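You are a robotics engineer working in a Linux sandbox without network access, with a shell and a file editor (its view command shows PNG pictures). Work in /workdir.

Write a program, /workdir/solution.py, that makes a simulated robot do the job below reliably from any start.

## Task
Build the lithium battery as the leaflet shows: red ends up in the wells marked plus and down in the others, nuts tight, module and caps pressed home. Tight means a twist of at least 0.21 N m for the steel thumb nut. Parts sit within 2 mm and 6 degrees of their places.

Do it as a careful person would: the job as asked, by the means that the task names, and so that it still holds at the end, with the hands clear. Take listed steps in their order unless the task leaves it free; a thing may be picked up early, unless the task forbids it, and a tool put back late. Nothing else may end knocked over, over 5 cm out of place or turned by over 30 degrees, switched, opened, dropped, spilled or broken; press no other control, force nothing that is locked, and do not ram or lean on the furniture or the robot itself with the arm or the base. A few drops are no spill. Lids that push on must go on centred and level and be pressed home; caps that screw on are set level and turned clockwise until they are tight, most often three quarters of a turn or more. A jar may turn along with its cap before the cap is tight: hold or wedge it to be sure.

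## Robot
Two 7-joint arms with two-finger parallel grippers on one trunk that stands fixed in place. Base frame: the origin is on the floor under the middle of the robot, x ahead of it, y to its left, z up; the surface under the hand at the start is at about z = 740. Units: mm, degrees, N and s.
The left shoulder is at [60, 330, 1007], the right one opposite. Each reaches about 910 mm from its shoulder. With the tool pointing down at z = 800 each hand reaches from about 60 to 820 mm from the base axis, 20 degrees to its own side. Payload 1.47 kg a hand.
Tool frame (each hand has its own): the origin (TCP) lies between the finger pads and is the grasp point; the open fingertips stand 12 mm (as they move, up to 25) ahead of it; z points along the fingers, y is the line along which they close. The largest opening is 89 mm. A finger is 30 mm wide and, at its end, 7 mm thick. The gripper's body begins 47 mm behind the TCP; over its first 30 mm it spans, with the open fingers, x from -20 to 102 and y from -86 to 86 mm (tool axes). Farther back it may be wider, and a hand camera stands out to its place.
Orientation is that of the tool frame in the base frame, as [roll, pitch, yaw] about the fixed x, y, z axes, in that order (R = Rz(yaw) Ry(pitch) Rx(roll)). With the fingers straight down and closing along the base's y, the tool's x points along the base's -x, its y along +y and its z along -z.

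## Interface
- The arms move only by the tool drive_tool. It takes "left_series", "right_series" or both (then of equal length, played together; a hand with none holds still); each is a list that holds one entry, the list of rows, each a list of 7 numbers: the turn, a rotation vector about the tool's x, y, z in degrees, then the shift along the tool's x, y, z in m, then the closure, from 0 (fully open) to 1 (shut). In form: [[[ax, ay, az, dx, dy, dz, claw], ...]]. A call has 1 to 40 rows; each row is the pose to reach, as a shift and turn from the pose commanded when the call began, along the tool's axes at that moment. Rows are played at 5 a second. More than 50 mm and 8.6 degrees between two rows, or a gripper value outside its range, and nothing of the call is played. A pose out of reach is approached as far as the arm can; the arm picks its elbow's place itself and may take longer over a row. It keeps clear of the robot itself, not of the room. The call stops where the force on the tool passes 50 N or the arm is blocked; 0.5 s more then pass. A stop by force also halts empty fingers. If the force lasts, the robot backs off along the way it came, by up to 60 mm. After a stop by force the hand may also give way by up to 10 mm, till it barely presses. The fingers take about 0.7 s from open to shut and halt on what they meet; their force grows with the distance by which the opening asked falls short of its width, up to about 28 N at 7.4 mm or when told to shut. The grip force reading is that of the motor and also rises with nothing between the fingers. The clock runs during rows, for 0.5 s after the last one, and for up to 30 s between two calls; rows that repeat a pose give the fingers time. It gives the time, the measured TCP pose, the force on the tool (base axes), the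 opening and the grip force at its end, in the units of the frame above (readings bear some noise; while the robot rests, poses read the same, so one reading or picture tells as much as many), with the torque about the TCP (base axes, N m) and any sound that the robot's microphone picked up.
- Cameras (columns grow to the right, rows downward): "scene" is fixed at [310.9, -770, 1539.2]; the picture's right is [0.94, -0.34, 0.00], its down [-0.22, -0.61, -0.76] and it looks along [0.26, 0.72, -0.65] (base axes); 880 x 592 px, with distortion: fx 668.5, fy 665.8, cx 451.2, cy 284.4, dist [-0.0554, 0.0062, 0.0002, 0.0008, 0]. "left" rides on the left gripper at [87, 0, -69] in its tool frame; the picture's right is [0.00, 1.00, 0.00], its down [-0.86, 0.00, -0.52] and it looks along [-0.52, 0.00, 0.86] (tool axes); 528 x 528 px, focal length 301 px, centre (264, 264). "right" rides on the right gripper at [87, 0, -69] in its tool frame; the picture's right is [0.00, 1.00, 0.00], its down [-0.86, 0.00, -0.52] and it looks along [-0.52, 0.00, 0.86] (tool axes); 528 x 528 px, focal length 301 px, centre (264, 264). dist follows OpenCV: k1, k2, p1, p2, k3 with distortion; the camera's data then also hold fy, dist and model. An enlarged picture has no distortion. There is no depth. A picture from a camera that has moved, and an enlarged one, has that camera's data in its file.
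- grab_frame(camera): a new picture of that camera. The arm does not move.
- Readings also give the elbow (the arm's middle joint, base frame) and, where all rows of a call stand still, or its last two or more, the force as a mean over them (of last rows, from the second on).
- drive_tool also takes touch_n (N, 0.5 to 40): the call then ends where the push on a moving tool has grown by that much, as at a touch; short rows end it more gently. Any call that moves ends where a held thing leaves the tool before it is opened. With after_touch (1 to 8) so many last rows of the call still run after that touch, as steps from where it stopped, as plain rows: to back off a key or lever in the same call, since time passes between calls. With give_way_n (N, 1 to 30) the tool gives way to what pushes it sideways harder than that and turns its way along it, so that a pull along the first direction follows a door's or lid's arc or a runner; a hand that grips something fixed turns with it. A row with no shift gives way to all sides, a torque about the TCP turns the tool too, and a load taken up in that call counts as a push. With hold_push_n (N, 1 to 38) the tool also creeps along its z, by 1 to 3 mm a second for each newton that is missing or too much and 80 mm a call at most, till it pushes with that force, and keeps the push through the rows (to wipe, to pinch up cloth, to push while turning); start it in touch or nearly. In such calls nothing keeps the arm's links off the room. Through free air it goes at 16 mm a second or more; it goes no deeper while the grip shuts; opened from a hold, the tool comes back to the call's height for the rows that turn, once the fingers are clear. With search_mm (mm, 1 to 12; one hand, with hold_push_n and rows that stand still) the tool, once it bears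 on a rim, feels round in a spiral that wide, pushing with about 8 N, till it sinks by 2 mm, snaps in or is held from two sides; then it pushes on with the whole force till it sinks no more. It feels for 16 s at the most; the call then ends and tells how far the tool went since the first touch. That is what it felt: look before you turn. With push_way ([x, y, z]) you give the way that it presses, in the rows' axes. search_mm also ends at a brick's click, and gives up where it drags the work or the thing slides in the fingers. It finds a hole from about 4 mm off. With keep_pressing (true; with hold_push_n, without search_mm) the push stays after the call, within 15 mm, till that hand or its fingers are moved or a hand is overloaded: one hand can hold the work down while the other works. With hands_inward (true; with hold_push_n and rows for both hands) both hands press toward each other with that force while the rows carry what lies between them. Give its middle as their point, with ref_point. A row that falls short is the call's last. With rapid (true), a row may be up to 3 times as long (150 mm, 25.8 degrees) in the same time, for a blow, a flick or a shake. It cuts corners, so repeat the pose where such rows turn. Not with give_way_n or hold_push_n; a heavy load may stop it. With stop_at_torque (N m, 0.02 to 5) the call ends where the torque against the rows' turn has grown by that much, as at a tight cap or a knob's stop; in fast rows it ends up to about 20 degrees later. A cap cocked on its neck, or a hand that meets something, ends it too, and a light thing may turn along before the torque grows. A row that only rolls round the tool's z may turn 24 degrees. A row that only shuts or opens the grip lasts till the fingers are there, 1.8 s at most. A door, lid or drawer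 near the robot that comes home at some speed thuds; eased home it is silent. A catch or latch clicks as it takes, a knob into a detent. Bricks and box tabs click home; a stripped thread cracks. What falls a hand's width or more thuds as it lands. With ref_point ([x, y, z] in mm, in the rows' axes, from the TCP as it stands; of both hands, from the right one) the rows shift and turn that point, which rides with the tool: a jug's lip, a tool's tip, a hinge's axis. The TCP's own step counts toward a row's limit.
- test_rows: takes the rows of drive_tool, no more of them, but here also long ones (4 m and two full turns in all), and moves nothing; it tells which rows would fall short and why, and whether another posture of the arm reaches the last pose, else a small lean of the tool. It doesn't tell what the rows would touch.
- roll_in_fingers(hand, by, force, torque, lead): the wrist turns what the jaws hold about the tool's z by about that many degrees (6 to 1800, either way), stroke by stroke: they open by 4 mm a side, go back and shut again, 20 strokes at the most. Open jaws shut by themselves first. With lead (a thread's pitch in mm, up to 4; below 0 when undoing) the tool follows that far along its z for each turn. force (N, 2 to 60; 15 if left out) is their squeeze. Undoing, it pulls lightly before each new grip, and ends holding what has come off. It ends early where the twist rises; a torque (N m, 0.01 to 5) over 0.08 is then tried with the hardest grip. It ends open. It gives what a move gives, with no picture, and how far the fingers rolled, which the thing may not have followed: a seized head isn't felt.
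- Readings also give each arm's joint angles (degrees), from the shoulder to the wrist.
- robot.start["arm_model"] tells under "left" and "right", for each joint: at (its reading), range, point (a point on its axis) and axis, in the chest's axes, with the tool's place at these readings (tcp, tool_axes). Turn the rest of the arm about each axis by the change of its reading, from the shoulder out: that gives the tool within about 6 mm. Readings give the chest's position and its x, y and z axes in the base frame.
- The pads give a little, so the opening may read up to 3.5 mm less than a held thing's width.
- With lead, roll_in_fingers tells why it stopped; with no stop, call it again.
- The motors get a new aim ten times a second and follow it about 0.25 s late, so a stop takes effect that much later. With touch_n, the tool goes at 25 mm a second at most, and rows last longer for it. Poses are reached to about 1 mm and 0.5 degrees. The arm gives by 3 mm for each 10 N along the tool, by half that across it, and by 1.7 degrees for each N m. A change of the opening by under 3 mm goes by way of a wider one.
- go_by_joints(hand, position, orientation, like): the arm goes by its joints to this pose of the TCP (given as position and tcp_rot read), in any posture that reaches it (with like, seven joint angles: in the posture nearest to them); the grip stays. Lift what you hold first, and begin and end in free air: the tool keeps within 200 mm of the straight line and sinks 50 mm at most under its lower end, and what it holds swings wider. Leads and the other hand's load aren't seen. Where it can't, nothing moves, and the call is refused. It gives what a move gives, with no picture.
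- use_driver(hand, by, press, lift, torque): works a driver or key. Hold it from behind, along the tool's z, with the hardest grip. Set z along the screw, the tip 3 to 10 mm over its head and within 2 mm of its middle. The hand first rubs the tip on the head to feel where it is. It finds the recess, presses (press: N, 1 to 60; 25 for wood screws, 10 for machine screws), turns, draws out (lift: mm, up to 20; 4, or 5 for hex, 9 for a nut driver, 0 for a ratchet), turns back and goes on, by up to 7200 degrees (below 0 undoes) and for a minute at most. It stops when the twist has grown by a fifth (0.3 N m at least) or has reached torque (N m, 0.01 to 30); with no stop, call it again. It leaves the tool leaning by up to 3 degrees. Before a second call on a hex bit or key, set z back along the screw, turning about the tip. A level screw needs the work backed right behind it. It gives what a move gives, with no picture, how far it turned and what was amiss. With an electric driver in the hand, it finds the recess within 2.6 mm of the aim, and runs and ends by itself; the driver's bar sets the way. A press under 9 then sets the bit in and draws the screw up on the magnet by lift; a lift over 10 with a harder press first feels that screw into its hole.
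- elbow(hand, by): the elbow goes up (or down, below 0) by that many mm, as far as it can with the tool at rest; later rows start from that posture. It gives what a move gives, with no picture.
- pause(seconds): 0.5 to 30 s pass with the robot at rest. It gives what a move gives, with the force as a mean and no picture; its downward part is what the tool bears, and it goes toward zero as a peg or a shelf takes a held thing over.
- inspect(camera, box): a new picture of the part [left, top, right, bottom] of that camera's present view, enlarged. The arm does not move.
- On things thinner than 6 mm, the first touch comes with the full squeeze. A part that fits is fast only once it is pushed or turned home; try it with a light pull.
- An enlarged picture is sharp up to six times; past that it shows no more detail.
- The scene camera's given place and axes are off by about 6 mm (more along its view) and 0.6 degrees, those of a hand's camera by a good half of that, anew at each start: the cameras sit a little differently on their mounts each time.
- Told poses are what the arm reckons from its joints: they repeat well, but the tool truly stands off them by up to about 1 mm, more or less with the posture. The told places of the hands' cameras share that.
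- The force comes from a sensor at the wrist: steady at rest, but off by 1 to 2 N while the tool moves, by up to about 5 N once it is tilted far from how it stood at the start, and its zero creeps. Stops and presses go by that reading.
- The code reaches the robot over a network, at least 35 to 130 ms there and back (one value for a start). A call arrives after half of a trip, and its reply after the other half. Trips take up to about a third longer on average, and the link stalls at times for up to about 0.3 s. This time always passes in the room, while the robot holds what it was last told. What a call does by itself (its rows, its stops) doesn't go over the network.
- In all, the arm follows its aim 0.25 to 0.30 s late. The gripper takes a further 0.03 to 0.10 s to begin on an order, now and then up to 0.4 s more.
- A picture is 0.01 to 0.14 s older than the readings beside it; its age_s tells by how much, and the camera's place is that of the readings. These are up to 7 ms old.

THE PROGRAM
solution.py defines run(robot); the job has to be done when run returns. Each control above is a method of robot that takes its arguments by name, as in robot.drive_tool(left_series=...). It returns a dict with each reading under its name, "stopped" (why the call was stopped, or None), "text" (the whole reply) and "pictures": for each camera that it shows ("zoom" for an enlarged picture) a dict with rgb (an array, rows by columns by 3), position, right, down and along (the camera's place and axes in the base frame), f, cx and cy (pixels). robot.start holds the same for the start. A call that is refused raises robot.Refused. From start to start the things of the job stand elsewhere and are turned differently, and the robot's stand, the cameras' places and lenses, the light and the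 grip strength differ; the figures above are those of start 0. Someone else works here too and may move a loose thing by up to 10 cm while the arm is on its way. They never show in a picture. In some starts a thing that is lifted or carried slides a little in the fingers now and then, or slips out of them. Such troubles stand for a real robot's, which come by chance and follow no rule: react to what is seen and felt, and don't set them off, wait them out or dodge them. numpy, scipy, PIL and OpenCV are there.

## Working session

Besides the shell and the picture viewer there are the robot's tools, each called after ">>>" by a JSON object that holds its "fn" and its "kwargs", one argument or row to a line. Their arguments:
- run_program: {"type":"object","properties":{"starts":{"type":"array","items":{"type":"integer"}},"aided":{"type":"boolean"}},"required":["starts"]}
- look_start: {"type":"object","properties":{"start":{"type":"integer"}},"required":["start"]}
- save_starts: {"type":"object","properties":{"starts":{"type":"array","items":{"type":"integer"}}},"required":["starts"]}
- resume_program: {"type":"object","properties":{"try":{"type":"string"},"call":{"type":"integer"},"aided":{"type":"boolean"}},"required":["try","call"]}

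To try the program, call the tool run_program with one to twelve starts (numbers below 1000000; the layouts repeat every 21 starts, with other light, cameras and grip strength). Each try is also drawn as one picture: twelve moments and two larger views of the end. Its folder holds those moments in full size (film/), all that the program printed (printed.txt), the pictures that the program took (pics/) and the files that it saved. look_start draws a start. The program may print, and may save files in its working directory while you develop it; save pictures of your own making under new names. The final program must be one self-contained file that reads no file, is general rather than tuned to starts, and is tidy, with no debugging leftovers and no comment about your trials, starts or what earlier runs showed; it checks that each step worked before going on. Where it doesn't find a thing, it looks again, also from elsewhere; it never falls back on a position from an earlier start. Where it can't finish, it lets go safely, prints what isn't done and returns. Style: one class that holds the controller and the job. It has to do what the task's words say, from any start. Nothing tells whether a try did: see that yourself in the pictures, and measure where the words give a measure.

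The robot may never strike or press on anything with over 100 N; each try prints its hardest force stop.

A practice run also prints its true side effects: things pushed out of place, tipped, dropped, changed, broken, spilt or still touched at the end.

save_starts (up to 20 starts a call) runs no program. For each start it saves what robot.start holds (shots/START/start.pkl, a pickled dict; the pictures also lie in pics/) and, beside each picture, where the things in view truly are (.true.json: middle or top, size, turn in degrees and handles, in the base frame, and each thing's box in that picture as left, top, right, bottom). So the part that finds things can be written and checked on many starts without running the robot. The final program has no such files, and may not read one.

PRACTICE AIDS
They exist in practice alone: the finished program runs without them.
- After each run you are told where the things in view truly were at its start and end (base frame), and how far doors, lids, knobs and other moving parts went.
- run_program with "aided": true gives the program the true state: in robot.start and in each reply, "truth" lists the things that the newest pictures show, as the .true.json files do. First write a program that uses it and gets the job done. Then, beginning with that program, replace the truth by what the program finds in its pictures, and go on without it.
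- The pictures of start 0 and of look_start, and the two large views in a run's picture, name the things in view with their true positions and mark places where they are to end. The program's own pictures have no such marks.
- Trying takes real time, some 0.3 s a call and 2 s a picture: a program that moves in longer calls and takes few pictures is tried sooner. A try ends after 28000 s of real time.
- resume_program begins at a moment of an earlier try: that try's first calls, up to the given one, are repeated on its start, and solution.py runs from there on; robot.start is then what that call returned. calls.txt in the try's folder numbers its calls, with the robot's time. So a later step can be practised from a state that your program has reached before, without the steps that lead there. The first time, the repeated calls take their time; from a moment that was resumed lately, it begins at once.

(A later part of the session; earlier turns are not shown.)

```bash
cd /workdir; cat src/d_find.py src/e_look.py src/f_plan.py
```

```text
    def floor(self, points):
        """The height of the bare table or tray under points."""
        board, on_tray = SHAPES["tray"].solids[0], np.ones(points.shape[:-1], bool)
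        for tray in self.of_kind("tray"):
            on_tray = (abs(placed(inverse(tray.pose), points)[..., :2]) < board[3:5]).all(-1)
        return TABLE + 2 * board[5] * on_tray

    def of_kind(self, kind):
        return [thing for thing in self.things if thing.kind == kind]

    def forget(self, thing):
        self.things = [other for other in self.things if other is not thing]

    def stands_out(self, model, spots, views):
        """How much more of the model's cue colour each spot shows than its surroundings."""
        around = turned(Z, np.arange(0, 360, 45))[:, :3, 0]
        probes = np.r_[[0 * Z], around[::2] * model.step, around * 1.25 * model.size]
        strength = np.zeros((len(views), len(spots)))
        for view, row in zip(views, strength):
            points = placed(inverse(self.camera(view)), spots)
            inside = np.flatnonzero(np.isfinite(self.colours(view, points)[:, 0]))
            values = self.colours(view, points[inside, None] + spun(inverse(self.camera(view)), probes))
            steps = self.contrast(values[:, :5, None] - values[:, None, 5:], model.cue)
            row[inside] = np.nan_to_num(np.sort(steps, -1)[..., 2]).max(-1)
        return np.sort(strength, 0)[-2:].sum(0)

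    def search(self, kind, views, centre, radius, count=1):
        """Adds up to `count` things of a kind that the views show within `radius` of a point, and returns them."""
        model = self.shapes[kind]
        spots = lattice(*[c + np.arange(-r, r + 1, model.step) for c, r in zip(centre, np.resize(radius, 2))], [0.0])
        spots[:, 2] = self.floor(spots) if kind not in ("tray", "leaflet") else TABLE
        turns = model.rests.copy()
        turns[:, 2, 3] = -spun(turns, model.hull)[..., 2].min(1)
        known = [placed(t.pose, corners) for t in self.things for corners in t.shape.corners[13 * (t.kind == "tray"):]]
        unexplained = [self.blanked(view, known) for view in views]
        if model.cue is not None:
            spots = spots[under(relief_of(self.things), spots) < spots[:, 2] + 12.5]
            spots = spots[self.stands_out(model, spots + turns[:, 2, 3].mean() * Z, unexplained) > 0.3]
        scores, trials = self.evidence(model, turns, spots, unexplained, 0.7 * model.step), []
        while len(trials) < 3 + 2 * count and scores.max(initial=0) > 0.1:
            near = np.flatnonzero(length(spots - spots[scores.max(1).argmax()]) < 0.5 * model.size + 2 * model.step)
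            local, least, rivals = scores[near], 0.6 * scores.max(), []
            scores[near] = 0
            while len(rivals) < (6 if count < 3 and model.size < 100 else 3) and local.max() > least:
                spot, turn = np.unravel_index(local.argmax(), local.shape)
                rivals.append(self.polish(kind, shifted(spots[near[spot]]) @ turns[turn], views))
                axes = [2] if model.rotary else [0, 2]
                alike = angle_between(turns[:, :3].mT[:, axes], turns[turn, :3].T[axes]).max(1) < 32
                local[np.ix_(spots[near, 2] == spots[near[spot], 2], alike)] = 0
            trials.append(max(rivals, key=lambda thing: thing.merit))
        found = []
        for trial in sorted(trials, key=lambda trial: -trial.quality * trial.seen / (trial.seen + 20)):
            if len(found) < count and self.sure(trial) and not any(self.overlap(trial, thing) for thing in self.things):
                found.append(trial)
                self.things.append(trial)
        return found

    def polish(self, kind, pose, views):
        """Refines a rough pose on its rest, or off it where that fits clearly better."""
        model = self.shapes[kind]
        spots = pose[:3, 3] + lattice(*[np.linspace(-0.6, 0.6, 5) * model.step] * 2, [0])
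        turns = turned(Z, np.linspace(-1, 1, 7) * np.degrees(1.2 * model.step / model.size)) @ shifted(-pose[:3, 3]) @ pose
        scores = self.evidence(model, turns, spots, views, 0.4 * model.step)
        spot, turn = np.unravel_index(scores.argmax(), scores.shape)
        thing = Record(kind=kind, shape=model, pose=shifted(spots[spot]) @ turns[turn])
        self.fit([thing], views, 0.6 * model.step, RESTING)
        if model.size < 100 and 0.25 < thing.quality < 0.85:
            leaning = Record(**vars(thing))
            self.fit([leaning], views, model.step, LOOSE)
            if leaning.quality > max(thing.quality + 0.12, 0.6):
                return leaning
        return thing

    @staticmethod
    def sure(thing):
        return thing.quality > 0.45 and thing.seen > 12

    @staticmethod
    def overlap(thing, other):
        """Whether a good part of a thing lies inside another."""
        points = placed(inverse(other.pose) @ thing.pose, 0.7 * thing.shape.hull)
        solids = other.shape.solids[:1 if other.kind == "tray" else None, None]
        offsets = abs(points - solids[..., :3]) / solids[..., 3:6]
        inside = (offsets < 1).all(-1) & (length(offsets[..., :2]) * solids[..., 6] < 1)
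        return inside.any(0).mean() > 0.12


    def follow(self, thing, views, reach=4, doubt=RESTING, axes=np.eye(4), least=0.5):
        """Refits a thing where it was.  True if it is there, False if not, None if the views show too little of it."""
        before = thing.pose
        self.fit([thing], views, reach, doubt, axes)
        if thing.seen < 20 or thing.quality < least:
            thing.pose = before
        return None if thing.seen < 20 else bool(thing.quality >= least)

    # ------------------------------------------------------------ looking around

    def look(self, centre=None, radius=None):
        """A view from the working hand's camera, enlarged to a ball around a point if one is given."""
        if not self.settled:
            self.call("pause", seconds=0.5)
        eye = self.eye[self.hand]
        middle, half = np.full(2, eye.half), eye.half
        if centre is not None:
            local = placed(inverse(self.tool() @ eye.pose @ self.mount[self.hand]), centre)
            half = int(np.clip(eye.f * radius / local[2], eye.half / 6, eye.half))
            middle = np.clip(middle + local[:2] * eye.f / local[2], half, 2 * eye.half - half).round()
        box = np.r_[middle - half, middle + half].astype(int).tolist()
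        picture = self.call("inspect", camera=self.hand, box=box)["pictures"]["zoom"]
        return self.make_view(picture, self.hand, self.tool(), float(self.read("finger_gap")))

    def look_at(self, thing, margin=30):
        return self.look(thing.pose[:3, 3], thing.shape.size + margin)

    def bearing(self, point):
        """The heading in which the arm stretches out toward a point."""
        return np.degrees(np.arctan2(*(point - self.arms[self.hand].points[1])[1::-1]))

    def aim(self, target, distance, heading, tilt, thing=None):
        """Points the camera at a target from a free and unhidden place, near to a wished heading and tilt.

        The heading counts from the way that the arm stretches out.
        """
        arm, eye, relief = self.arms[self.hand], self.eye[self.hand].pose, self.relief_without(thing)
        choices = lattice(np.arange(-120, 121, 15), np.arange(-15, 61, 7.5))
        tools = tool_at(target, self.bearing(target) + choices[:, 0], choices[:, 1]) @ shifted(-placed(eye, distance * Z))
        joints = postures(arm, tools)
        tools, choices, joints = (values[np.isfinite(joints[:, 0])] for values in (tools, choices, joints))
        sight = np.linspace(target, (tools @ eye)[:, :3, 3], 40)[3:]
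        free = (clearance(relief_of(self.things), tools, self.outside(), 20) > 25) & (self.room(self.hand, joints, relief) > 10)
        if not free.any():
            raise Trouble(f"the {self.hand} camera cannot be aimed at {target.round()}")
        cost = length((choices - (heading, tilt)) / (30, 15)) + 4 * (under(relief, sight, 8) > sight[..., 2]).any(0)
        self.travel(tools[free][cost[free].argmin()])

    def use_nearer(self, point):
        if length((point - self.arms[self.hand].points[1])[:2]) > 560:
            self.use(min(HANDS, key=lambda hand: length(point - self.arms[hand].points[1])))

    def find_station(self):
        """Takes both arms out of their first postures, finds holder and lid, and calibrates the cameras on them."""
        self.hand = "right"
        self.go(postures(self.arms["right"], tool_at((450, -200, 1190), 0, 10)))
        self.hand = "left"
        self.go(self.read("joint angles") + (20, 0, 0, 0, 0, 0, 30))
        self.go(postures(self.arms["left"], tool_at((520, 200, 1100))))
        self.go(self.arms["left"].rest)
        self.hand, views = "right", []
        for place in ((450, -200, 1190), (560, -60, 1150), (400, 0, 1150), (600, -250, 1150)):
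            if views:
                self.travel(tool_at(place, 0, 10))
            views.append(self.look())
            self.things = []
            for holder in self.search("holder", views, (590, -10), 200):
                self.search("lid", views, placed(holder.pose, -160 * X)[:2], 170)
            if len(self.things) == 2:
                break
        else:
            raise Trouble("the holder and its lid were not found")
        self.holder, lid = self.things
        self.walls = self.holder.pose[:2, 3] + (355, 575)
        for hand in HANDS[::-1]:
            self.use(hand)
            views = []
            for thing, heading, tilt in ((lid, 90, 7), (lid, 0, 0), (self.holder, 0, 38), (lid, -90, 7)):
                self.aim(thing.pose[:3, 3] + 20 * Z, 330, heading, tilt, thing)
                views.append(self.look_at(thing, 60))
            for reach in (10, 4):
                for thing in self.things:
                    thing.pose = levelled(thing.pose, TRAY_TOP)
                self.fit(self.things, views, reach, RESTING, hand=hand)
            self.align_readings(views)

    def align_readings(self, views):
        """Splits the offset between told camera and told tool into the camera's place and a bias of the readings."""
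        slopes = np.vstack([np.c_[view.tool[:3, :3], X, Y] for view in views])
        offsets = np.concatenate([(view.told - view.tool)[:3, 3] for view in views])
        self.eye[self.hand].pose[:3, 3], self.bias[self.hand][:2] = np.split(np.linalg.lstsq(slopes, offsets)[0], [3])

    def survey(self):
        """Looks over the whole table, from other places each time, and brings the list of things up to date."""
        self.surveys += 1
        views, middle = [], self.holder.pose[:3, 3] - 55 * X
        for tray in self.of_kind("tray"):
            middle = tray.pose[:3, 3] + 20 * X
        for hand in (self.hand, OTHER[self.hand]):
            self.use(hand)
            centre = middle + np.sign(self.arms[hand].points[1, 1]) * 225 * Y
            for heading, tilt in ((55, 12), (-55, 12)) if self.surveys % 2 else ((0, 0), (self.surveys % 4 * 100 - 100, 30)):
                self.aim(centre + 90 * Z, 450, heading, tilt)
                views += [self.look()] + [self.look(centre + offset, 140) for offset in lattice((-120, 120), (-120, 120), [0])]
        for thing in list(self.things):
            if thing is not self.holder and self.follow(thing, views) is False:
                self.forget(thing)
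        self.find_holder(views)
        for kind, count in self.to_come.items():
            offset, radius = {"tray": (-20, 130), "leaflet": (240, (90, 350))}.get(kind, (0, (270, 500)))
            if len(self.of_kind(kind)) < count:
                self.search(kind, views, (middle + offset * X)[:2], radius, count - len(self.of_kind(kind)))

    def find_holder(self, views):
        """Follows the holder with all that is built on it, and looks around for it if it has been moved."""
        self.holder.pose = levelled(self.holder.pose, TRAY_TOP)
        there = self.follow(self.holder, views)
        if there is False:
            self.forget(self.holder)
            found = self.search("holder", views, self.holder.pose[:2, 3], 130)
            self.things = [thing for thing in self.things if thing.kind != "holder"] + [self.holder]
            if not found:
                raise Trouble("the holder is not where it was")
            self.holder.pose = found[0].pose
        return there is not None

    def examine(self, thing):
        """Finds out from close by how a small part lies, and returns it anew."""
        place = thing.pose[:3, 3]
        self.use_nearer(place)
        self.forget(thing)
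        views = []
        for wishes in (((50, 0), (-50, 0)), ((-110, 7), (0, 45), (110, 7))):
            for heading, tilt in wishes:
                self.aim(place, 250, heading, tilt)
                views.append(self.look(place, thing.shape.size + 45))
            for found in self.search(thing.kind, views, place[:2], 14):
                found.examined = True
                return found
        raise Trouble(f"the {thing.kind} is not where it was")

    # ------------------------------------------------------------ planning

    def room(self, hand, joints, relief):
        """By how much each posture keeps the arm off the things, the walls and the resting arm."""
        points = bones(self.arms[hand], joints)
        above = points[:, 2:7, 2] - under(relief, points[:, 2:7], 45) - 50
        apart = length(points[:, :, None] - self.arms[OTHER[hand]].resting) - np.r_[GIRTHS, [65] * 5] - GIRTHS[:, None] - 30
        return np.c_[above, apart.min(2), (self.walls - points[..., :2]).min(2)].min(1)

    def effort(self, hand, tools, points, relief, lift):
        """What it costs to come straight down to each tool pose, to take a part and to put one down; inf if it can't."""
        arm, keep = self.arms[hand], np.arange(len(tools))
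        for passes in (lambda poses: clearance(relief, poses, points.tips, 2) > -3.5,
                       lambda poses: np.isfinite(postures(arm, poses) + postures(arm, raised(poses, lift)))[:, 0],
                       lambda poses: clearance(relief, poses, points.back, 10) > 5,
                       lambda poses: clearance(relief, poses, points.front, 5) > 3,
                       lambda poses: self.room(hand, postures(arm, poses), relief) > 0,
                       lambda poses: self.room(hand, postures(arm, raised(poses, lift)), relief) > -10):
            keep = keep[passes(tools[keep])] if len(keep) else keep
        costs, tools = np.full((2, len(tools)), np.inf), tools[keep]
        joints = postures(arm, tools).T
        near, around = (clearance(relief, tools, points.fingers, margin) for margin in (2, 6))
        lean = angle_between(tools[:, :3, 2], -Z) / 55
        cost = (lean + lean ** 3 + 3 * abs(tools[:, 2, 1]) + (joints[0] / 65) ** 4 + (36 / joints[3]) ** 4
                + (joints[4] / 110) ** 2 + (15 / joints[5]) ** 2 + (joints[6] / 130) ** 4
                + 0.7 * (around < np.minimum(near - 3, 1.5)) + 0.25 * np.clip(3.5 - near, 0, 9)
                + 1.5 * (clearance(relief, tools, points.front, 10) < 7))
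        for failed in self.failures:
            cost += 4 * (length((tools - failed)[:, :3, 3]) < 25) * (length((tools - failed)[:, :3, :3]).max(1) < 0.4)
        costs[:, keep] = np.where(near > [[1.5], [-3.5]], cost, np.inf)
        return costs

    @staticmethod
    def twins(kind, pose):
        """The poses that look the same as this one; a round part that lies gets some with a level y axis."""
        if SHAPES[kind].rotary and abs(pose[2, 2]) < 0.97:
            pose = pose @ turned(Z, np.degrees(np.arctan2(pose[2, 1], pose[2, 0])))
        return pose @ TWINS[kind]

    @staticmethod
    def lift(kind, pose):
        """How far a part is raised from a pose before it is carried off."""
        return max(CRUISE - placed(pose, SHAPES[kind].hull)[:, 2].min(), 50)

    def efforts(self, kind, pose, relief, wanted=True, limits=(69, 999), askew=0.62):
        """The costs of holding a part in a pose, by purpose (take, put), twin, hand and grip."""
        twins, tables = self.twins(kind, pose), []
        sizes = np.cumsum([len(way.grips) for way in PINCHES[kind]])
        for way, chosen in zip(PINCHES[kind], np.split(np.broadcast_to(wanted, (2, sizes[-1])), sizes[:-1], 1)):
            upward = np.moveaxis(twins[:, 2, :3] @ way.grips[:, :3, :3], 0, 1)
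            sound = ((-upward[..., 2] > np.cos(np.radians(limits[0]))) & (abs(upward[..., 1]) < askew)
                     & (abs(inverse(way.grips)[:, 0, 3]) < limits[1]))
            tables.append(np.full((2, len(twins), 2, len(way.grips)), np.inf))
            for side, hand in enumerate(HANDS):
                twin, grip = np.nonzero(sound & chosen[side])
                if len(grip):
                    tables[-1][:, twin, side, grip] = way.costs[grip] / 2 + self.effort(
                        hand, twins[twin] @ way.grips[grip], way.points, relief, self.lift(kind, pose))
        return np.concatenate(tables, -1)

    def parks(self, kind, relief, near):
        """Poses in which a part can be set down on free, even ground."""
        model, poses = SHAPES[kind], []
        spots = placed(self.of_kind("tray")[0].pose, lattice(np.arange(-145, 200, 15), np.arange(-450, 451, 15), [0]))
        spots[:, 2] = self.floor(spots)
        ring = turned(Z, np.arange(0, 360, 45))[:, :3, 0]
        spots = spots[(self.floor(spots[:, None] + 22 * ring) == spots[:, 2:]).all(1)
                      & (under(relief, spots, 22) < spots[:, 2] + 1)]
        merit = sum(under(relief, spots, margin) < spots[:, 2] + 13 for margin in (30, 45, 60, 80, 100))
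        merit = merit - length(spots[:, :2] - near[:2]) / 150
        for _ in range(20):
            spot = spots[merit.argmax()]
            merit[length(spots - spot) < 75] = -np.inf
            for turn in PARK_TURNS[kind]:
                pose = shifted(spot - spun(turn, model.hull)[:, 2].min() * Z) @ turn
                points = placed(pose, model.hull)
                if (under(relief, points, 6) < spot[2] + 1).all() and (self.floor(points) == spot[2]).all():
                    poses.append(pose)
        return poses

    def plan(self, things, goal, handicaps=(0,), ahead=()):
        """The first move of the cheapest way that brings one of the things to the goal, with stops if need be.

        `ahead` lists what will have been built by then; given that, the move is always one to a stop.
        """
        kind = things[0].kind
        relief = relief_of([*ahead, *(t for t in self.things if t.kind != kind or length((t.pose - goal)[:2, 3]) > 20)])
        reliefs = [self.relief_without(thing) for thing in things]
        finish = self.efforts(kind, goal, relief, limits=LEAN_LIMITS[kind])[0].min(0)
        starts = np.array([self.efforts(kind, thing.pose, around)[0].min(0) + handicap
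                           for thing, around, handicap in zip(things, reliefs, handicaps)])
        starts[:, HANDS.index(OTHER[self.hand])] += 0.7
        stops, puts, parks, middle = [goal], np.array([finish]), None, (things[np.argmin(handicaps)].pose + goal)[:3, 3] / 2
        for depth, wanted in enumerate((None, np.isfinite(finish) | np.isfinite(starts).any(0), True)):
            if depth:
                parks = parks or self.parks(kind, relief, middle)
                tables = np.array([self.efforts(kind, park, relief, wanted, askew=0.2 if SHAPES[kind].rotary else 0.62).min(1) for park in parks])
                takes, sets = np.moveaxis(tables.reshape(-1, 2, *finish.shape), 1, 0)
                sets = sets + length(np.reshape(parks, (-1, 1, 1, 4, 4))[..., :3, 3] - middle) / 400
                stops, puts = [goal] + parks, np.r_[finish[None], sets + np.inf]
                for _ in range(depth ** 2):
                    puts[1:] = sets + (takes + puts.min(0)).min((1, 2), keepdims=True) + REGRIP_COST
            if ahead:
                puts[0] = np.inf
            totals = starts + puts.min(0)
            if totals.min() < min(handicaps) + 9 + 12 * depth:
                break
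        if not np.isfinite(totals.min()):
            raise Trouble(f"no way was found to bring the {kind} to its place")
        which, side, grip = np.unravel_index(totals.argmin(), totals.shape)
        stop, only = puts[:, side, grip].argmin(), np.zeros(finish.shape, bool)
        only[side, grip] = True
        ends = [self.twins(kind, pose)[self.efforts(kind, pose, reliefs[which], only)[purpose, :, side, grip].argmin()]
                for purpose, pose in enumerate((things[which].pose, stops[stop]))]
        way, grip = [(way, pose) for way in PINCHES[kind] for pose in way.grips][grip]
        return Record(thing=things[which], hand=HANDS[side], way=way, grip=grip, start=ends[0], end=ends[1],
                      final=stop == 0, cost=totals.min())

    def relief_without(self, thing):
        return relief_of([other for other in self.things if other is not thing])
```

```bash
cd /workdir; cat src/g_job.py
```

```text
    # ------------------------------------------------------------ handling

    @staticmethod
    def backed_off(tool, distance):
        """The tool pose raised by a distance along the planes of its pads."""
        upward = Z - tool[2, 1] * tool[:3, 1]
        return shifted(distance * upward / upward[2]) @ tool

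    def come_down(self, tool, overshoot=0):
        """Comes down to a tool pose, by touch where anything is near; returns how far short of it the hand ends."""
        points, load = self.outside(), self.load and self.load.thing
        guard = np.clip(10 - clearance(self.relief_without(load), tool[None], points, 10)[0], 15, 110)
        above = raised(self.backed_off(tool, min(guard, 30)), max(guard - 30, 0))
        self.move(above)
        return self.feel(self.backed_off(tool, min(guard, 30)), self.backed_off(tool, -overshoot)) - overshoot

    def draw_back(self):
        """Raises the hand and its load to the height at which it travels."""
        tool = self.tool()
        height = max(CRUISE - placed(tool, self.outside())[:, 2].min(), 45)
        self.move(self.backed_off(tool, 30), raised(self.backed_off(tool, 30), height - 30))

    def take(self, move):
        """Grips a part as planned, after a last look at it, and lifts it."""
        thing = move.thing
        self.use(move.hand)
        self.open_to(move.way.opening)
        thing.pose = move.start
        self.travel(raised(thing.pose @ move.grip, self.lift(thing.kind, thing.pose)))
        views = [self.look(), self.look_at(thing)]
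        for other in list(self.things):
            if other.kind in PINCHES and self.follow(other, views, least=0.45 if other is thing else 0.25) is False:
                raise Trouble(f"the {other.kind} is not where it was")
        tool = thing.pose @ move.grip
        self.failures.append(tool)
        if self.come_down(tool) > 2.5:
            raise Trouble(f"the fingers met something on their way to the {thing.kind}")
        self.open_to(0)
        if abs(self.read("finger_gap") - move.way.width + 1) > 3.5:
            raise Trouble(f"the fingers did not close on the {thing.kind}")
        slack = (inverse(self.tool()) @ tool)[:3, 3] * (1, 0, 1)
        self.load = Record(thing=thing, way=move.way, pose=shifted(slack) @ inverse(move.grip), origin=thing.pose)
        self.draw_back()
        self.failures.pop()

    def check_load(self, views):
        """Sees how the part sits in the fingers."""
        thing, tool = self.load.thing, self.tool()
        if self.follow(thing, views, 3, GRIPPED, tool, 0.7) is False:
            self.follow(thing, views, 10, SLID, tool, max(thing.quality + 0.1, 0.45))
        self.load.pose = inverse(tool) @ thing.pose

    def release(self):
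        """Lets go of the load and draws back; returns the part."""
        thing, opening, self.load = self.load.thing, self.load.way.opening, None
        thing.examined = False
        self.open_to(opening)
        self.draw_back()
        return thing

    def put_down(self, pose):
        self.travel(raised(pose @ inverse(self.load.pose), self.lift(self.load.thing.kind, pose)))
        self.check_load([self.look_at(self.load.thing)])
        self.come_down(pose @ inverse(self.load.pose), 2)
        self.release()

    def recover(self, trouble):
        """Puts back whatever is held, clears the hand and looks everything over again."""
        print(f"Trouble: {trouble}")
        for step in (self.get_clear, self.get_clear, self.survey):
            try:
                step()
            except Trouble as further:
                print(f"Trouble: {further}")

    def get_clear(self):
        if self.opening[self.hand] == 0 and not self.load:
            self.open_to(min(self.read("finger_gap") + 12, WIDEST))
        if placed(self.tool(), self.outside())[:, 2].min() < CRUISE - 5:
            self.draw_back()
        if self.load:
            self.put_down(self.load.origin)

    def choose(self, kind, goal):
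        """The next move that brings a part of this kind toward the goal; small parts are examined first."""
        while True:
            things = self.of_kind(kind)
            if not things:
                raise Trouble(f"no {kind} is in sight")
            move = self.plan(things, goal, [self.handicap(thing, goal) for thing in things])
            standing = kind == "cell" and abs(move.thing.pose[2, 2]) > 0.95
            if standing or kind in ("lid", "divider") or getattr(move.thing, "examined", False):
                return move
            self.examine(move.thing)

    def handicap(self, thing, goal):
        """Cells that stand the right way up go first, and of those the ones that the growing battery would hem in."""
        if thing.kind != "cell":
            return 0
        wrong = thing.pose[2, 2] > -0.9 if goal[2, 2] < 0 else thing.pose[2, 2] < -0.9
        apart = abs(placed(inverse(self.holder.pose), thing.pose[:3, 3])[:2]) > (170, 200)
        return 20 * wrong + 3 * apart.any() - 40 * (length((thing.pose - goal)[:2, 3]) < 20)

    def make_room(self):
        """Moves small parts away from beside the holder while the hand can still get at them."""
        lid = dict(SEATS)["lid"]
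        built = Record(pose=self.holder.pose, shape=joined(SHAPES["holder"], SHAPES["lid"], lid))
        relief = relief_of([built, *self.of_kind("tray"), *self.of_kind("leaflet")])
        for thing in [thing for thing in self.things if thing.kind in ("nut", "module", *TERMINALS)]:
            if length((thing.pose - built.pose)[:3, 3]) > 260 or self.efforts(thing.kind, thing.pose, relief)[0].min() < 4:
                continue
            thing = thing if getattr(thing, "examined", False) else self.examine(thing)
            try:
                move = self.plan([thing], built.pose @ dict(SEATS)[thing.kind], ahead=[built])
            except Trouble:
                continue
            self.take(move)
            self.put_down(move.end)

    # ------------------------------------------------------------ the job

    def line_up(self, seat):
        """Looks at the holder and at the load, and returns the tool pose that seats the one on the other."""
        views = [self.look(), self.look_at(self.load.thing)]
        self.check_load(views)
        self.find_holder(views)
        return self.holder.pose @ seat @ inverse(self.load.pose)

    def carry(self, seat):
        """Carries the load over its seat, wherever the holder stands by then."""
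        kind = self.load.thing.kind
        tool = self.holder.pose @ seat @ inverse(self.load.pose)
        for _ in range(3):
            self.travel(raised(tool, self.lift(kind, self.holder.pose @ seat)))
            expected, tool = tool, self.line_up(seat)
            if length((tool - expected)[:3, 3]) < 12:
                return tool
        raise Trouble("the holder does not stay in its place")

    def lower_onto(self, seat, above, within, step=4.5):
        """Lowers the load by touch till it is within a height of its seat, trying a little aside if it is not."""
        tool = self.carry(seat)
        for nudge in NUDGES:
            self.move(raised(tool, above))
            tool = shifted(nudge) @ self.line_up(seat)
            end = raised(tool, -2)
            if (self.feel(raised(tool, above - 2), end, step=step) < within + 2
                    or self.feel(end, force=8, step=1.5) < within + 2):
                return
        raise Trouble(f"the {self.load.thing.kind} does not go into its place")

    def confirm(self, thing, seat):
        """Checks by sight that a part sits in its place, and makes it a part of the holder."""
        thing.pose = self.holder.pose @ seat
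        views = [self.look(), self.look_at(thing)]
        self.find_holder(views)
        thing.pose = goal = self.holder.pose @ seat
        there = self.follow(thing, views, 4, (3, 3, 0.3, 2, 2, 2))
        if not there or length((thing.pose - goal)[:3, 3]) > 2.5 or angle_between(thing.pose[:3, 2], goal[:3, 2]) > 5:
            self.follow(thing, views, 12, LOOSE)
            raise Trouble(f"the {thing.kind} does not sit in its place")
        self.attach(thing, seat)

    def attach(self, thing, seat):
        self.forget(thing)
        self.to_come[thing.kind] -= 1
        self.holder.shape = self.shapes["holder"] = joined(self.holder.shape, thing.shape, seat)

    def fit_cell(self, seat):
        self.lower_onto(seat, 32, 4)
        self.confirm(self.release(), seat)

    def fit_divider(self, seat):
        """Sets one corner into its slot first, and slides it against the slot's end so that the other corner clears."""
        self.move(raised(self.carry(seat), 50))
        tool, along = self.line_up(seat), self.holder.pose[:3, 1]
        along = along * np.sign(along @ tool[:3, 2] + 1e-3)
        corner = self.holder.pose[:3, 3] + 100 * along + 9 * Z
        dipped = about(tool, 3 * np.cross(Z, along), corner)
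        if self.feel(*[shifted(height * Z - 3 * along) @ dipped for height in (42, 24)]) > 3:
            raise Trouble("the divider's corner does not go into its slot")
        self.move(shifted(24 * Z + along) @ dipped, shifted(21 * Z + 0.5 * along) @ tool, step=2, dwell=2)
        if self.feel(raised(tool, -1), force=7) > 9:
            raise Trouble("the divider does not go into its slots")
        self.confirm(self.release(), seat)

    def fit_lid(self, seat):
        self.lower_onto(seat, 26, 2.5)
        self.confirm(self.release(), seat)

    def fit_module(self, seat):
        self.lower_onto(seat, 20, 12, step=2)
        self.snap_home(seat, 22, search_mm=3)

    def fit_cap(self, seat):
        self.lower_onto(seat, 25, 4, step=3)
        self.snap_home(seat, 15)

    def snap_home(self, seat, force, **options):
        """Presses the load till it snaps; if no snap is heard, the shut fingertips press it once more."""
        if not self.snaps:
            self.press(force, **options)
        thing = self.release()
        if not self.snaps:
            self.follow(thing, [self.look_at(thing)], 6, LOOSE)
            goal = self.holder.pose @ seat
            if length((thing.pose - goal)[:2, 3]) > 3:
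                raise Trouble(f"the {thing.kind} has missed its place")
            top = goal[:3, 3] + thing.shape.hull[:, 2].max() * Z
            tool = tool_at(top + fingertip(0) * Z, self.bearing(top))
            self.open_to(0)
            self.travel(raised(tool, 40))
            self.move(raised(tool, 14))
            self.feel(raised(tool, -2), step=2)
            self.press(30)
            short = self.tool()[2, 3] - tool[2, 3]
            self.draw_back()
            self.open_to(50)
            if not self.snaps and short > 1.5:
                raise Trouble(f"the {thing.kind} does not snap home")
        self.confirm(thing, seat)

    def bring(self, kind, seat):
        """Brings one part into its place, by way of stops if need be."""
        for _ in range(8):
            goal = raised(self.holder.pose @ seat, 6 * (kind == "divider"))
            move = self.choose(kind, goal)
            self.take(move)
            if move.final:
                self.snaps = 0
                return getattr(self, "fit_" + kind.split()[-1])(seat @ inverse(goal) @ move.end)
            self.put_down(move.end)
        raise Trouble(f"the {kind} was set down too often")

    # ------------------------------------------------------------ nuts

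    def round_nut(self, centre):
        """The tool pose round a nut, wound back for a clockwise stroke."""
        return tool_at(centre + 22.8 * Z, self.bearing(centre) + STROKE / 2)

    def roll(self, angle, gap, pace=23.9, **options):
        """Sets the fingers, and then rolls the tool about its z; clockwise it follows the thread."""
        angles = np.linspace(0, angle, int(abs(angle) / pace) + 2)
        return self.drive(np.outer(angles, [0, 0, 1, 0, 0, PITCH / 360 * (angle > 0)]), gap, **options)

    def stroke(self, angle, gap=23, **options):
        """Turns the nut between the fingers, opens them and winds back; returns whether the turn was stopped."""
        before = self.read("joint angles")[6]
        stopped = self.roll(angle, gap, **options)["stopped"]
        self.roll(-abs(self.read("joint angles")[6] - before), NUT_OPENING)
        return stopped

    def fit_nut(self, seat):
        """Sets a nut on its stud and turns it till the thread holds it against a light pull."""
        goal = self.holder.pose @ seat
        winding = turn_of(self.round_nut(goal[:3, 3]) @ self.load.pose @ inverse(goal))[2]
        self.lower_onto(raised(seat, THREAD_LENGTH) @ turned(Z, winding), 14, 5, step=2)
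        self.press(5, search_mm=3)
        nut, middle, self.load = self.load.thing, self.load.pose[:3, 3], None
        self.stroke(STROKE, 0, pace=8, hold_push_n=2, ref_point=middle.tolist())
        for _ in range(3):
            tool = self.round_nut(nut.pose[:3, 3])
            self.move(tool)
            self.stroke(STROKE, hold_push_n=2)
            self.move(tool)
            self.open_to(0)
            held = self.move(raised(tool, 3), step=0.5, dwell=2, touch_n=3)["stopped"]
            if not held:
                self.feel(raised(tool, -1), step=1)
            self.open_to(NUT_OPENING)
            if held:
                self.draw_back()
                return self.attach(nut, seat)
        raise Trouble("the nut does not take the thread")

    def gauge_nut(self, seat):
        """Looks at a nut on its stud from two sides; returns its middle and how far it is above the lid."""
        centre, views = (self.holder.pose @ seat)[:3, 3], []
        if np.isnan(postures(self.arms[self.hand], raised(self.round_nut(centre), 50))[0]):
            self.use(OTHER[self.hand])
        self.open_to(NUT_OPENING)
        for turn in (180, 0):
            self.travel(raised(self.round_nut(centre), 50) @ turned(Z, turn))
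            views += [self.look(), self.look(centre, 50)]
        self.find_holder(views)
        if length((self.holder.pose @ seat)[:3, 3] - centre) > 15:
            return self.gauge_nut(seat)
        lid, nut = (Record(kind=kind, shape=SHAPES[kind], pose=self.holder.pose @ pose)
                    for kind, pose in (("lid", dict(SEATS)["lid"]), ("nut", raised(seat, 3))))
        if not (self.follow(lid, views, 3, (1, 1, 1, 1, 0.3, 1)) and self.follow(nut, views, 6, (1, 1, 6, 1, 1, 0.1))):
            raise Trouble("the nut cannot be seen on its stud")
        return nut.pose[:3, 3], (inverse(lid.pose) @ nut.pose)[2, 3] + LID_SEAT - seat[2, 3]

    def run_down(self, seat):
        """Turns a nut till it is just above the lid: one nut alone would lever the lid's other end up."""
        for _ in range(5):
            centre, gap = self.gauge_nut(seat)
            if gap < 0.9:
                return
            self.come_down(self.round_nut(centre))
            angle = (gap - 0.5) / PITCH * 360
            for share in np.diff(np.r_[0:angle:STROKE, angle]):
                self.stroke(share)
            self.draw_back()
        raise Trouble("the nut does not run down")

    def tighten(self, seat):
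        """Turns a nut till it bears, and then by small steps till the wrist feels the twist that makes it tight."""
        self.come_down(self.round_nut(self.gauge_nut(seat)[0]))
        for _ in range(5):
            if self.stroke(STROKE, pace=8, stop_at_torque=0.1):
                break
        loose = self.read("moment")[2]
        for _ in range(40):
            self.drive([[0, 0, 0, 0, 0, 0]] + [[0, 0, 3, 0, 0, 0]] * 3, 0, stop_at_torque=0.5)
            twist = self.read("moment")[2] - loose
            if twist > TIGHT:
                break
        self.open_to(NUT_OPENING)
        self.draw_back()
        if twist <= TIGHT:
            raise Trouble("the nut does not get tight")

    def persist(self, step, *arguments):
        for _ in range(5):
            try:
                return step(*arguments)
            except Trouble as trouble:
                self.recover(trouble)
        raise Trouble("a step failed again and again")

    def steps(self):
        """The job in the leaflet's order: what each step achieves, its method and its arguments."""
        first, second = (seat for kind, seat in SEATS if kind == "nut")
        steps = []
        for kind, seat in SEATS:
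            steps += [("room beside the holder", self.make_room)] * (kind == "cell")
            steps += [(f"{kind} in its place", self.bring, kind, seat)]
            steps += [("nut run down", self.run_down, seat)] * (kind == "nut")
            steps += [("nut tight", self.tighten, each) for each in (second, first, second) if seat is second]
        return steps

    def build(self):
        try:
            self.find_station()
            self.survey()
            for name, *step in self.steps()[len(self.done):]:
                self.persist(*step)
                self.done.append(name)
            self.rest()
        except Trouble as trouble:
            print(f"Not finished: {trouble}")


def run(robot):
    BatteryBuilder(robot).build()
```

```bash
cd /workdir; cat dev/trace.py dev/build.py dev/ed.py dev/rv.py dev/mv.py dev/u5.py
```

```text
# ======================= DEV TRACE (not part of the final program) =======================
import pickle as _pk, time as _tm, traceback as _tb, base64 as _b64, zlib as _zl, sys as _sys
np.set_printoptions(suppress=True, precision=2, linewidth=200)
_LOG = open('trace.txt', 'w', buffering=1)
_STATE = None
def _log(*a): print(*a, file=_LOG)
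def _rig(F): return f"{F[:3,3].round(1)} {turn_of(F).round(1)}"
def _txt(r): return ' | '.join(l for l in r['text'].split('\n') if l.strip() and not l.startswith(('left_', 'right_', 'chest', 'time_s', 'truth', 'left joints', 'right joints', 'stopped', 'zoom', 'picture', 'head pan')))[:260]
def _pack(b):
    d = {k: v for k, v in vars(b).items() if k not in ('robot', 'readings', 'shapes', '_fits')}
    names = {id(v): k for k, v in SHAPES.items()}
    class P(_pk.Pickler):
        def persistent_id(s, o):
            if id(o) in names: return names[id(o)]
            for k, ways in PINCHES.items() if isinstance(o, Record) else ():
                for i, w in enumerate(ways):
                    if w is o: return (k, i)
    import io; f = io.BytesIO(); P(f).dump(d); return _zl.compress(f.getvalue())
def _unpack(data):
    import io
    class U(_pk.Unpickler):
        def persistent_load(s, k): return SHAPES[k] if isinstance(k, str) else PINCHES[k[0]][k[1]]
    return U(io.BytesIO(_zl.decompress(data))).load()
_Plain = BatteryBuilder
class BatteryBuilder(_Plain):
    def __init__(self, robot):
        self._fits = open('fits.pkl', 'wb')
        if _STATE:
            vars(self).update(_unpack(_b64.b64decode(_STATE))); self.robot, self.readings = robot, dict(robot.start)
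            self.shapes = dict(SHAPES, holder=self.holder.shape); self._resumed = True; self._np = 0
        else:
            self._n = 0; self._np = 0; self._resumed = False; super().__init__(robot)
    def call(self, control, aim=None, may_stop=False, **a):
        self._n += 1
        try: r = super().call(control, aim, may_stop, **a)
        except Trouble as t:
            _log(f"  #{self._n} {control} TROUBLE {t} :: {_txt(self.readings)}"); raise
        if control == 'inspect':
            self._np += 1; self._pic = r['pictures']['zoom']
        elif control != 'pause' or _txt(r):
            o = {k: v for k, v in a.items() if not k.endswith('series') and k not in ('hand', 'position', 'orientation', 'like', 'push_way', 'ref_point')}
            n = len(a.get(self.hand + '_series', [[]])[0])
            _log(f"  #{self._n} t{r['time_s']:.0f} {self.hand[0]} {control[:5]}{n or ''} {self.tool()[:3,3].round(1)} g{self.read('finger_gap'):.1f} F{self.read('ft_force')} Mz{self.read('moment')[2]:.2f} {o or ''} {'STOP' * bool(r['stopped'])} {_txt(r)}")
        return r
    def look(self, *a):
        v = super().look(*a); v.n = self._n
        cv2.imwrite(f'v{self._n}.jpg', self._pic['rgb'][:, :, ::-1], [cv2.IMWRITE_JPEG_QUALITY, 96])
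        _pk.dump(('view', self._n, {k: x for k, x in self._pic.items() if k != 'rgb'}, self.hand, self.tool(), float(self.read('finger_gap'))), self._fits)
        self._fits.flush(); return v
    def follow(self, thing, views, *a, **k):
        before = thing.pose; r = super().follow(thing, views, *a, **k)
        _pk.dump(('follow', [v.n for v in views], thing.kind, before, thing.pose, dict(self.mount)), self._fits)
        if r is False or thing.kind == 'holder' or (self.load and thing is self.load.thing) or length((thing.pose - before)[:3, 3]) > 3 or thing is getattr(self, '_target', None) or not any(t is thing for t in self.things):
            _log(f"    follow {thing.kind} {r} q{thing.quality:.2f} n{thing.seen} d{(thing.pose - before)[:3, 3].round(1)} r{turn_of(thing.pose @ inverse(before)).round(1)} at {thing.pose[:3,3].round(1)} v{[v.n for v in views][:3]}")
        return r
    def search(self, kind, views, *a):
        t0 = _tm.process_time(); r = super().search(kind, views, *a)
        _log(f"    search {kind} v{[v.n for v in views][:3]} {_tm.process_time() - t0:.1f}s:", '; '.join(f"{_rig(t.pose)} q{t.quality:.2f} n{t.seen}" for t in r)); return r
    def plan(self, things, *a, **k):
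        t0 = _tm.process_time(); m = super().plan(things, *a, **k); A, B = m.start @ m.grip, m.end @ m.grip; self._target = m.thing
        _log(f"PLAN {things[0].kind} {m.hand} final={m.final} cost{m.cost:.1f} {m.start[:3,3].round()}->{m.end[:3,3].round()} lean {angle_between(A[:3,2],-Z):.0f}/{angle_between(B[:3,2],-Z):.0f} w{m.way.width} grip{inverse(m.grip)[:3,3].round(1)} {_tm.process_time() - t0:.1f}s"); return m
    def save(self, what):
        open(f'state{self._n}.pkl', 'wb').write(_pack(self)); _log(f"== {what} call {self._n} t{self.readings['time_s']:.0f} done {len(self.done)}")
    def persist(self, step, *a):
        if step.__name__ != 'make_room': self.save(f"{step.__name__} {a[0] if a and isinstance(a[0], str) else ''}")
        return super().persist(step, *a)
    def gauge_nut(self, seat):
        r = super().gauge_nut(seat); _log(f"GAUGE {r[0]} gap {r[1]:.2f}"); return r
    def recover(self, trouble):
        _log(f"!! RECOVER {trouble}"); self.save('recover'); return super().recover(trouble)
    def find_station(self):
        if not self._resumed: super().find_station(); _log('mounts', *[_rig(m) for m in self.mount.values()], 'holder', _rig(self.holder.pose), 'bias', self.bias, [e.pose[:3, 3] for e in self.eye.values()])
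    def survey(self):
        if self._resumed: self._resumed = False; return
        super().survey(); _log('survey', {k: len(self.of_kind(k)) - n for k, n in self.to_come.items() if len(self.of_kind(k)) != n})
    def build(self):
        try: super().build()
        except BaseException: _tb.print_exc(file=_LOG); print('CRASH', _tb.format_exc()[-300:])
        self.save('end')
import sys,glob,base64
src=''.join(open(f).read() for f in sorted(glob.glob('/workdir/src/*.py')))
open('/workdir/dev/built.py','w').write(src)
if 'final' not in sys.argv:
    tr=open('/workdir/dev/trace.py').read()
    for a in sys.argv[1:]:
        if a.endswith('.pkl'): tr=tr.replace('_STATE = None','_STATE = %r'%base64.b64encode(open(a,'rb').read()).decode())
        if a.endswith('.py'): tr+=open(a).read()
    src+=tr
open('/workdir/solution.py','w').write(src); compile(src,'solution.py','exec'); print('built',len(src.splitlines()),'lines')
import glob
def rep(old,new,count=1):
    hits=[f for f in sorted(glob.glob('/workdir/src/*.py')) if old in open(f).read()]
    assert len(hits)==1 and (open(hits[0]).read().count(old)==count),(hits,old[:80])
    s=open(hits[0]).read(); open(hits[0],'w').write(s.replace(old,new))
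def method(name,new):
    """replace a whole method (with decorator) by new text"""
    import re
    for f in sorted(glob.glob('/workdir/src/*.py')):
        s=open(f).read()
        m=re.search(r'(    @staticmethod\n)?    def %s\(.*?(?=\n\n    def |\n\n    @|\n\n    # ---|\n\n\ndef |\n*\Z)'%name,s,re.S)
        if m: open(f,'w').write(s[:m.start()]+new.strip('\n')+s[m.end():] if new else s[:m.start()]+s[m.end():].lstrip('\n')); return
    raise KeyError(name)
"""replay views of a traced run"""
import sys,os; sys.path.insert(0,'/workdir/dev')
os.environ.setdefault('OMP_NUM_THREADS','1'); os.environ.setdefault('OPENBLAS_NUM_THREADS','1')
from off import *
import io,zlib
def unpack(data):
    class U(pickle.Unpickler):
        def persistent_load(s,k): return SHAPES[k] if isinstance(k,str) else PINCHES[k[0]][k[1]]
    return U(io.BytesIO(zlib.decompress(data))).load()
class Run:
    def __init__(s,name):
        s.dir=(glob.glob(f'/workdir/runs/{name}')+glob.glob('/workdir/runs/%s_start%s'%tuple((name.split('_')+[0])[:2]))+glob.glob(f'/workdir/runs/{name}*'))[0]; s.views={}; s.follows=[]; f=open(s.dir+'/fits.pkl','rb')
        while True:
            try: r=pickle.load(f)
            except Exception: break
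            if r[0]=='view': s.views[r[1]]=r[2:]
            else: s.follows.append(r[1:])
        s.states=sorted(int(p.split('state')[-1][:-4]) for p in glob.glob(s.dir+'/state*.pkl'))
    def at(s,n):
        k=max([k for k in s.states if k<=n],default=s.states[0]); b=BatteryBuilder.__new__(BatteryBuilder)
        vars(b).update(unpack(open(f'{s.dir}/state{k}.pkl','rb').read())); b.shapes=dict(SHAPES,holder=b.holder.shape); return b
    def rgb(s,n): return cv2.imread(f'{s.dir}/v{n}.jpg')
    def view(s,b,n):
        pic,hand,tool,gap=s.views[n]; v=b.make_view(dict(pic,rgb=s.rgb(n)[:,:,::-1]),hand,tool,gap); v.n=n; v.tool=tool; return v
    def fits(s,n,kind=None): return [f for f in s.follows if n in f[0] and kind in (None,f[1])]
    def overlay(s,n):
        b=s.at(n); last={}
        for f in s.fits(n): last[(f[1],*(f[2][:2,3]//12))]=f; b.mount=f[4]
        b.things=[Record(kind=f[1],shape=b.shapes[f[1]],pose=f[3]) for f in last.values()]
        im=show(b,s.view(b,n),b.things); cv2.putText(im,str(n),(4,20),0,.7,(255,255,255),2); return im
def sheet(ims,cols,size=None,name='a'):
    ims=[cv2.resize(i,(size,size),interpolation=cv2.INTER_AREA) if size else i for i in ims]; cv2.imwrite(f'/workdir/view/{name}.png',mont(ims,cols))
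if __name__=='__main__':
    r=Run(sys.argv[1]); ns=[int(a) for a in sys.argv[2:] if a.isdigit()]
    sheet([r.rgb(n) if 'raw' in sys.argv else r.overlay(n) for n in ns],min(3,len(ns)),420 if len(ns)>2 else None)
"""sheet of overlays from several runs: RUN:n,n RUN:n  [raw] [cols=3] [size=420]"""
from rv import *
ims=[]; opt=dict(a.split('=') for a in sys.argv[1:] if '=' in a)
for a in sys.argv[1:]:
    if ':' in a:
        name,ns=a.split(':'); r=Run(name+'/') if False else Run(name)
        for n in map(int,ns.split(',')):
            ims.append(r.rgb(n) if 'raw' in sys.argv else r.overlay(n))
sheet(ims,int(opt.get('cols',3)),int(opt.get('size',420)))
from rv import *
for s in map(int,sys.argv[1:]):
    r=Run(f'021_{s}'); b=r.at(0); ns=[n for n in sorted(r.views) if 33<=n<=60]; views=[r.view(b,n) for n in ns]; allt=list(b.things); out=[]
    for kind in ('cell','module','red cap','black cap','nut'):
        order=list(COUNTS); b.things=[t for t in allt if order.index(t.kind)<order.index(kind)]; m=SHAPES[kind]
        P=[t.pose[:3,3] for t in allt if t.kind==kind] if kind!='nut' else [np.array(t['centre']) for t in truth(s) if 'nut' in t['name']]
        mid=b.holder.pose[:2,3]-(55,0); spots=lattice(*[c+np.arange(-q,q+1,m.step) for c,q in zip(mid,(270,500))],[0.]); spots[:,2]=b.floor(spots)
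        turns=m.rests.copy(); turns[:,2,3]=-spun(turns,m.hull)[...,2].min(1)
        known=[placed(t.pose,c) for t in b.things for c in t.shape.corners[13*(t.kind=='tray'):]]; un=[b.blanked(v,known) for v in views]
        spots=spots[under(relief_of(b.things),spots)<spots[:,2]+12.5]; t0=time.time(); c=b.stands_out(m,spots+turns[:,2,3].mean()*Z,un); dt=time.time()-t0
        v=[c[length(spots[:,:2]-p[:2])<m.step*.9].min() for p in P]
        out.append(f"{kind} {min(v):.1f} rank{(c>=min(v)).sum()}/{(c>.3).sum()} {dt:.1f}s")
    print(s,' | '.join(out),flush=True)
```

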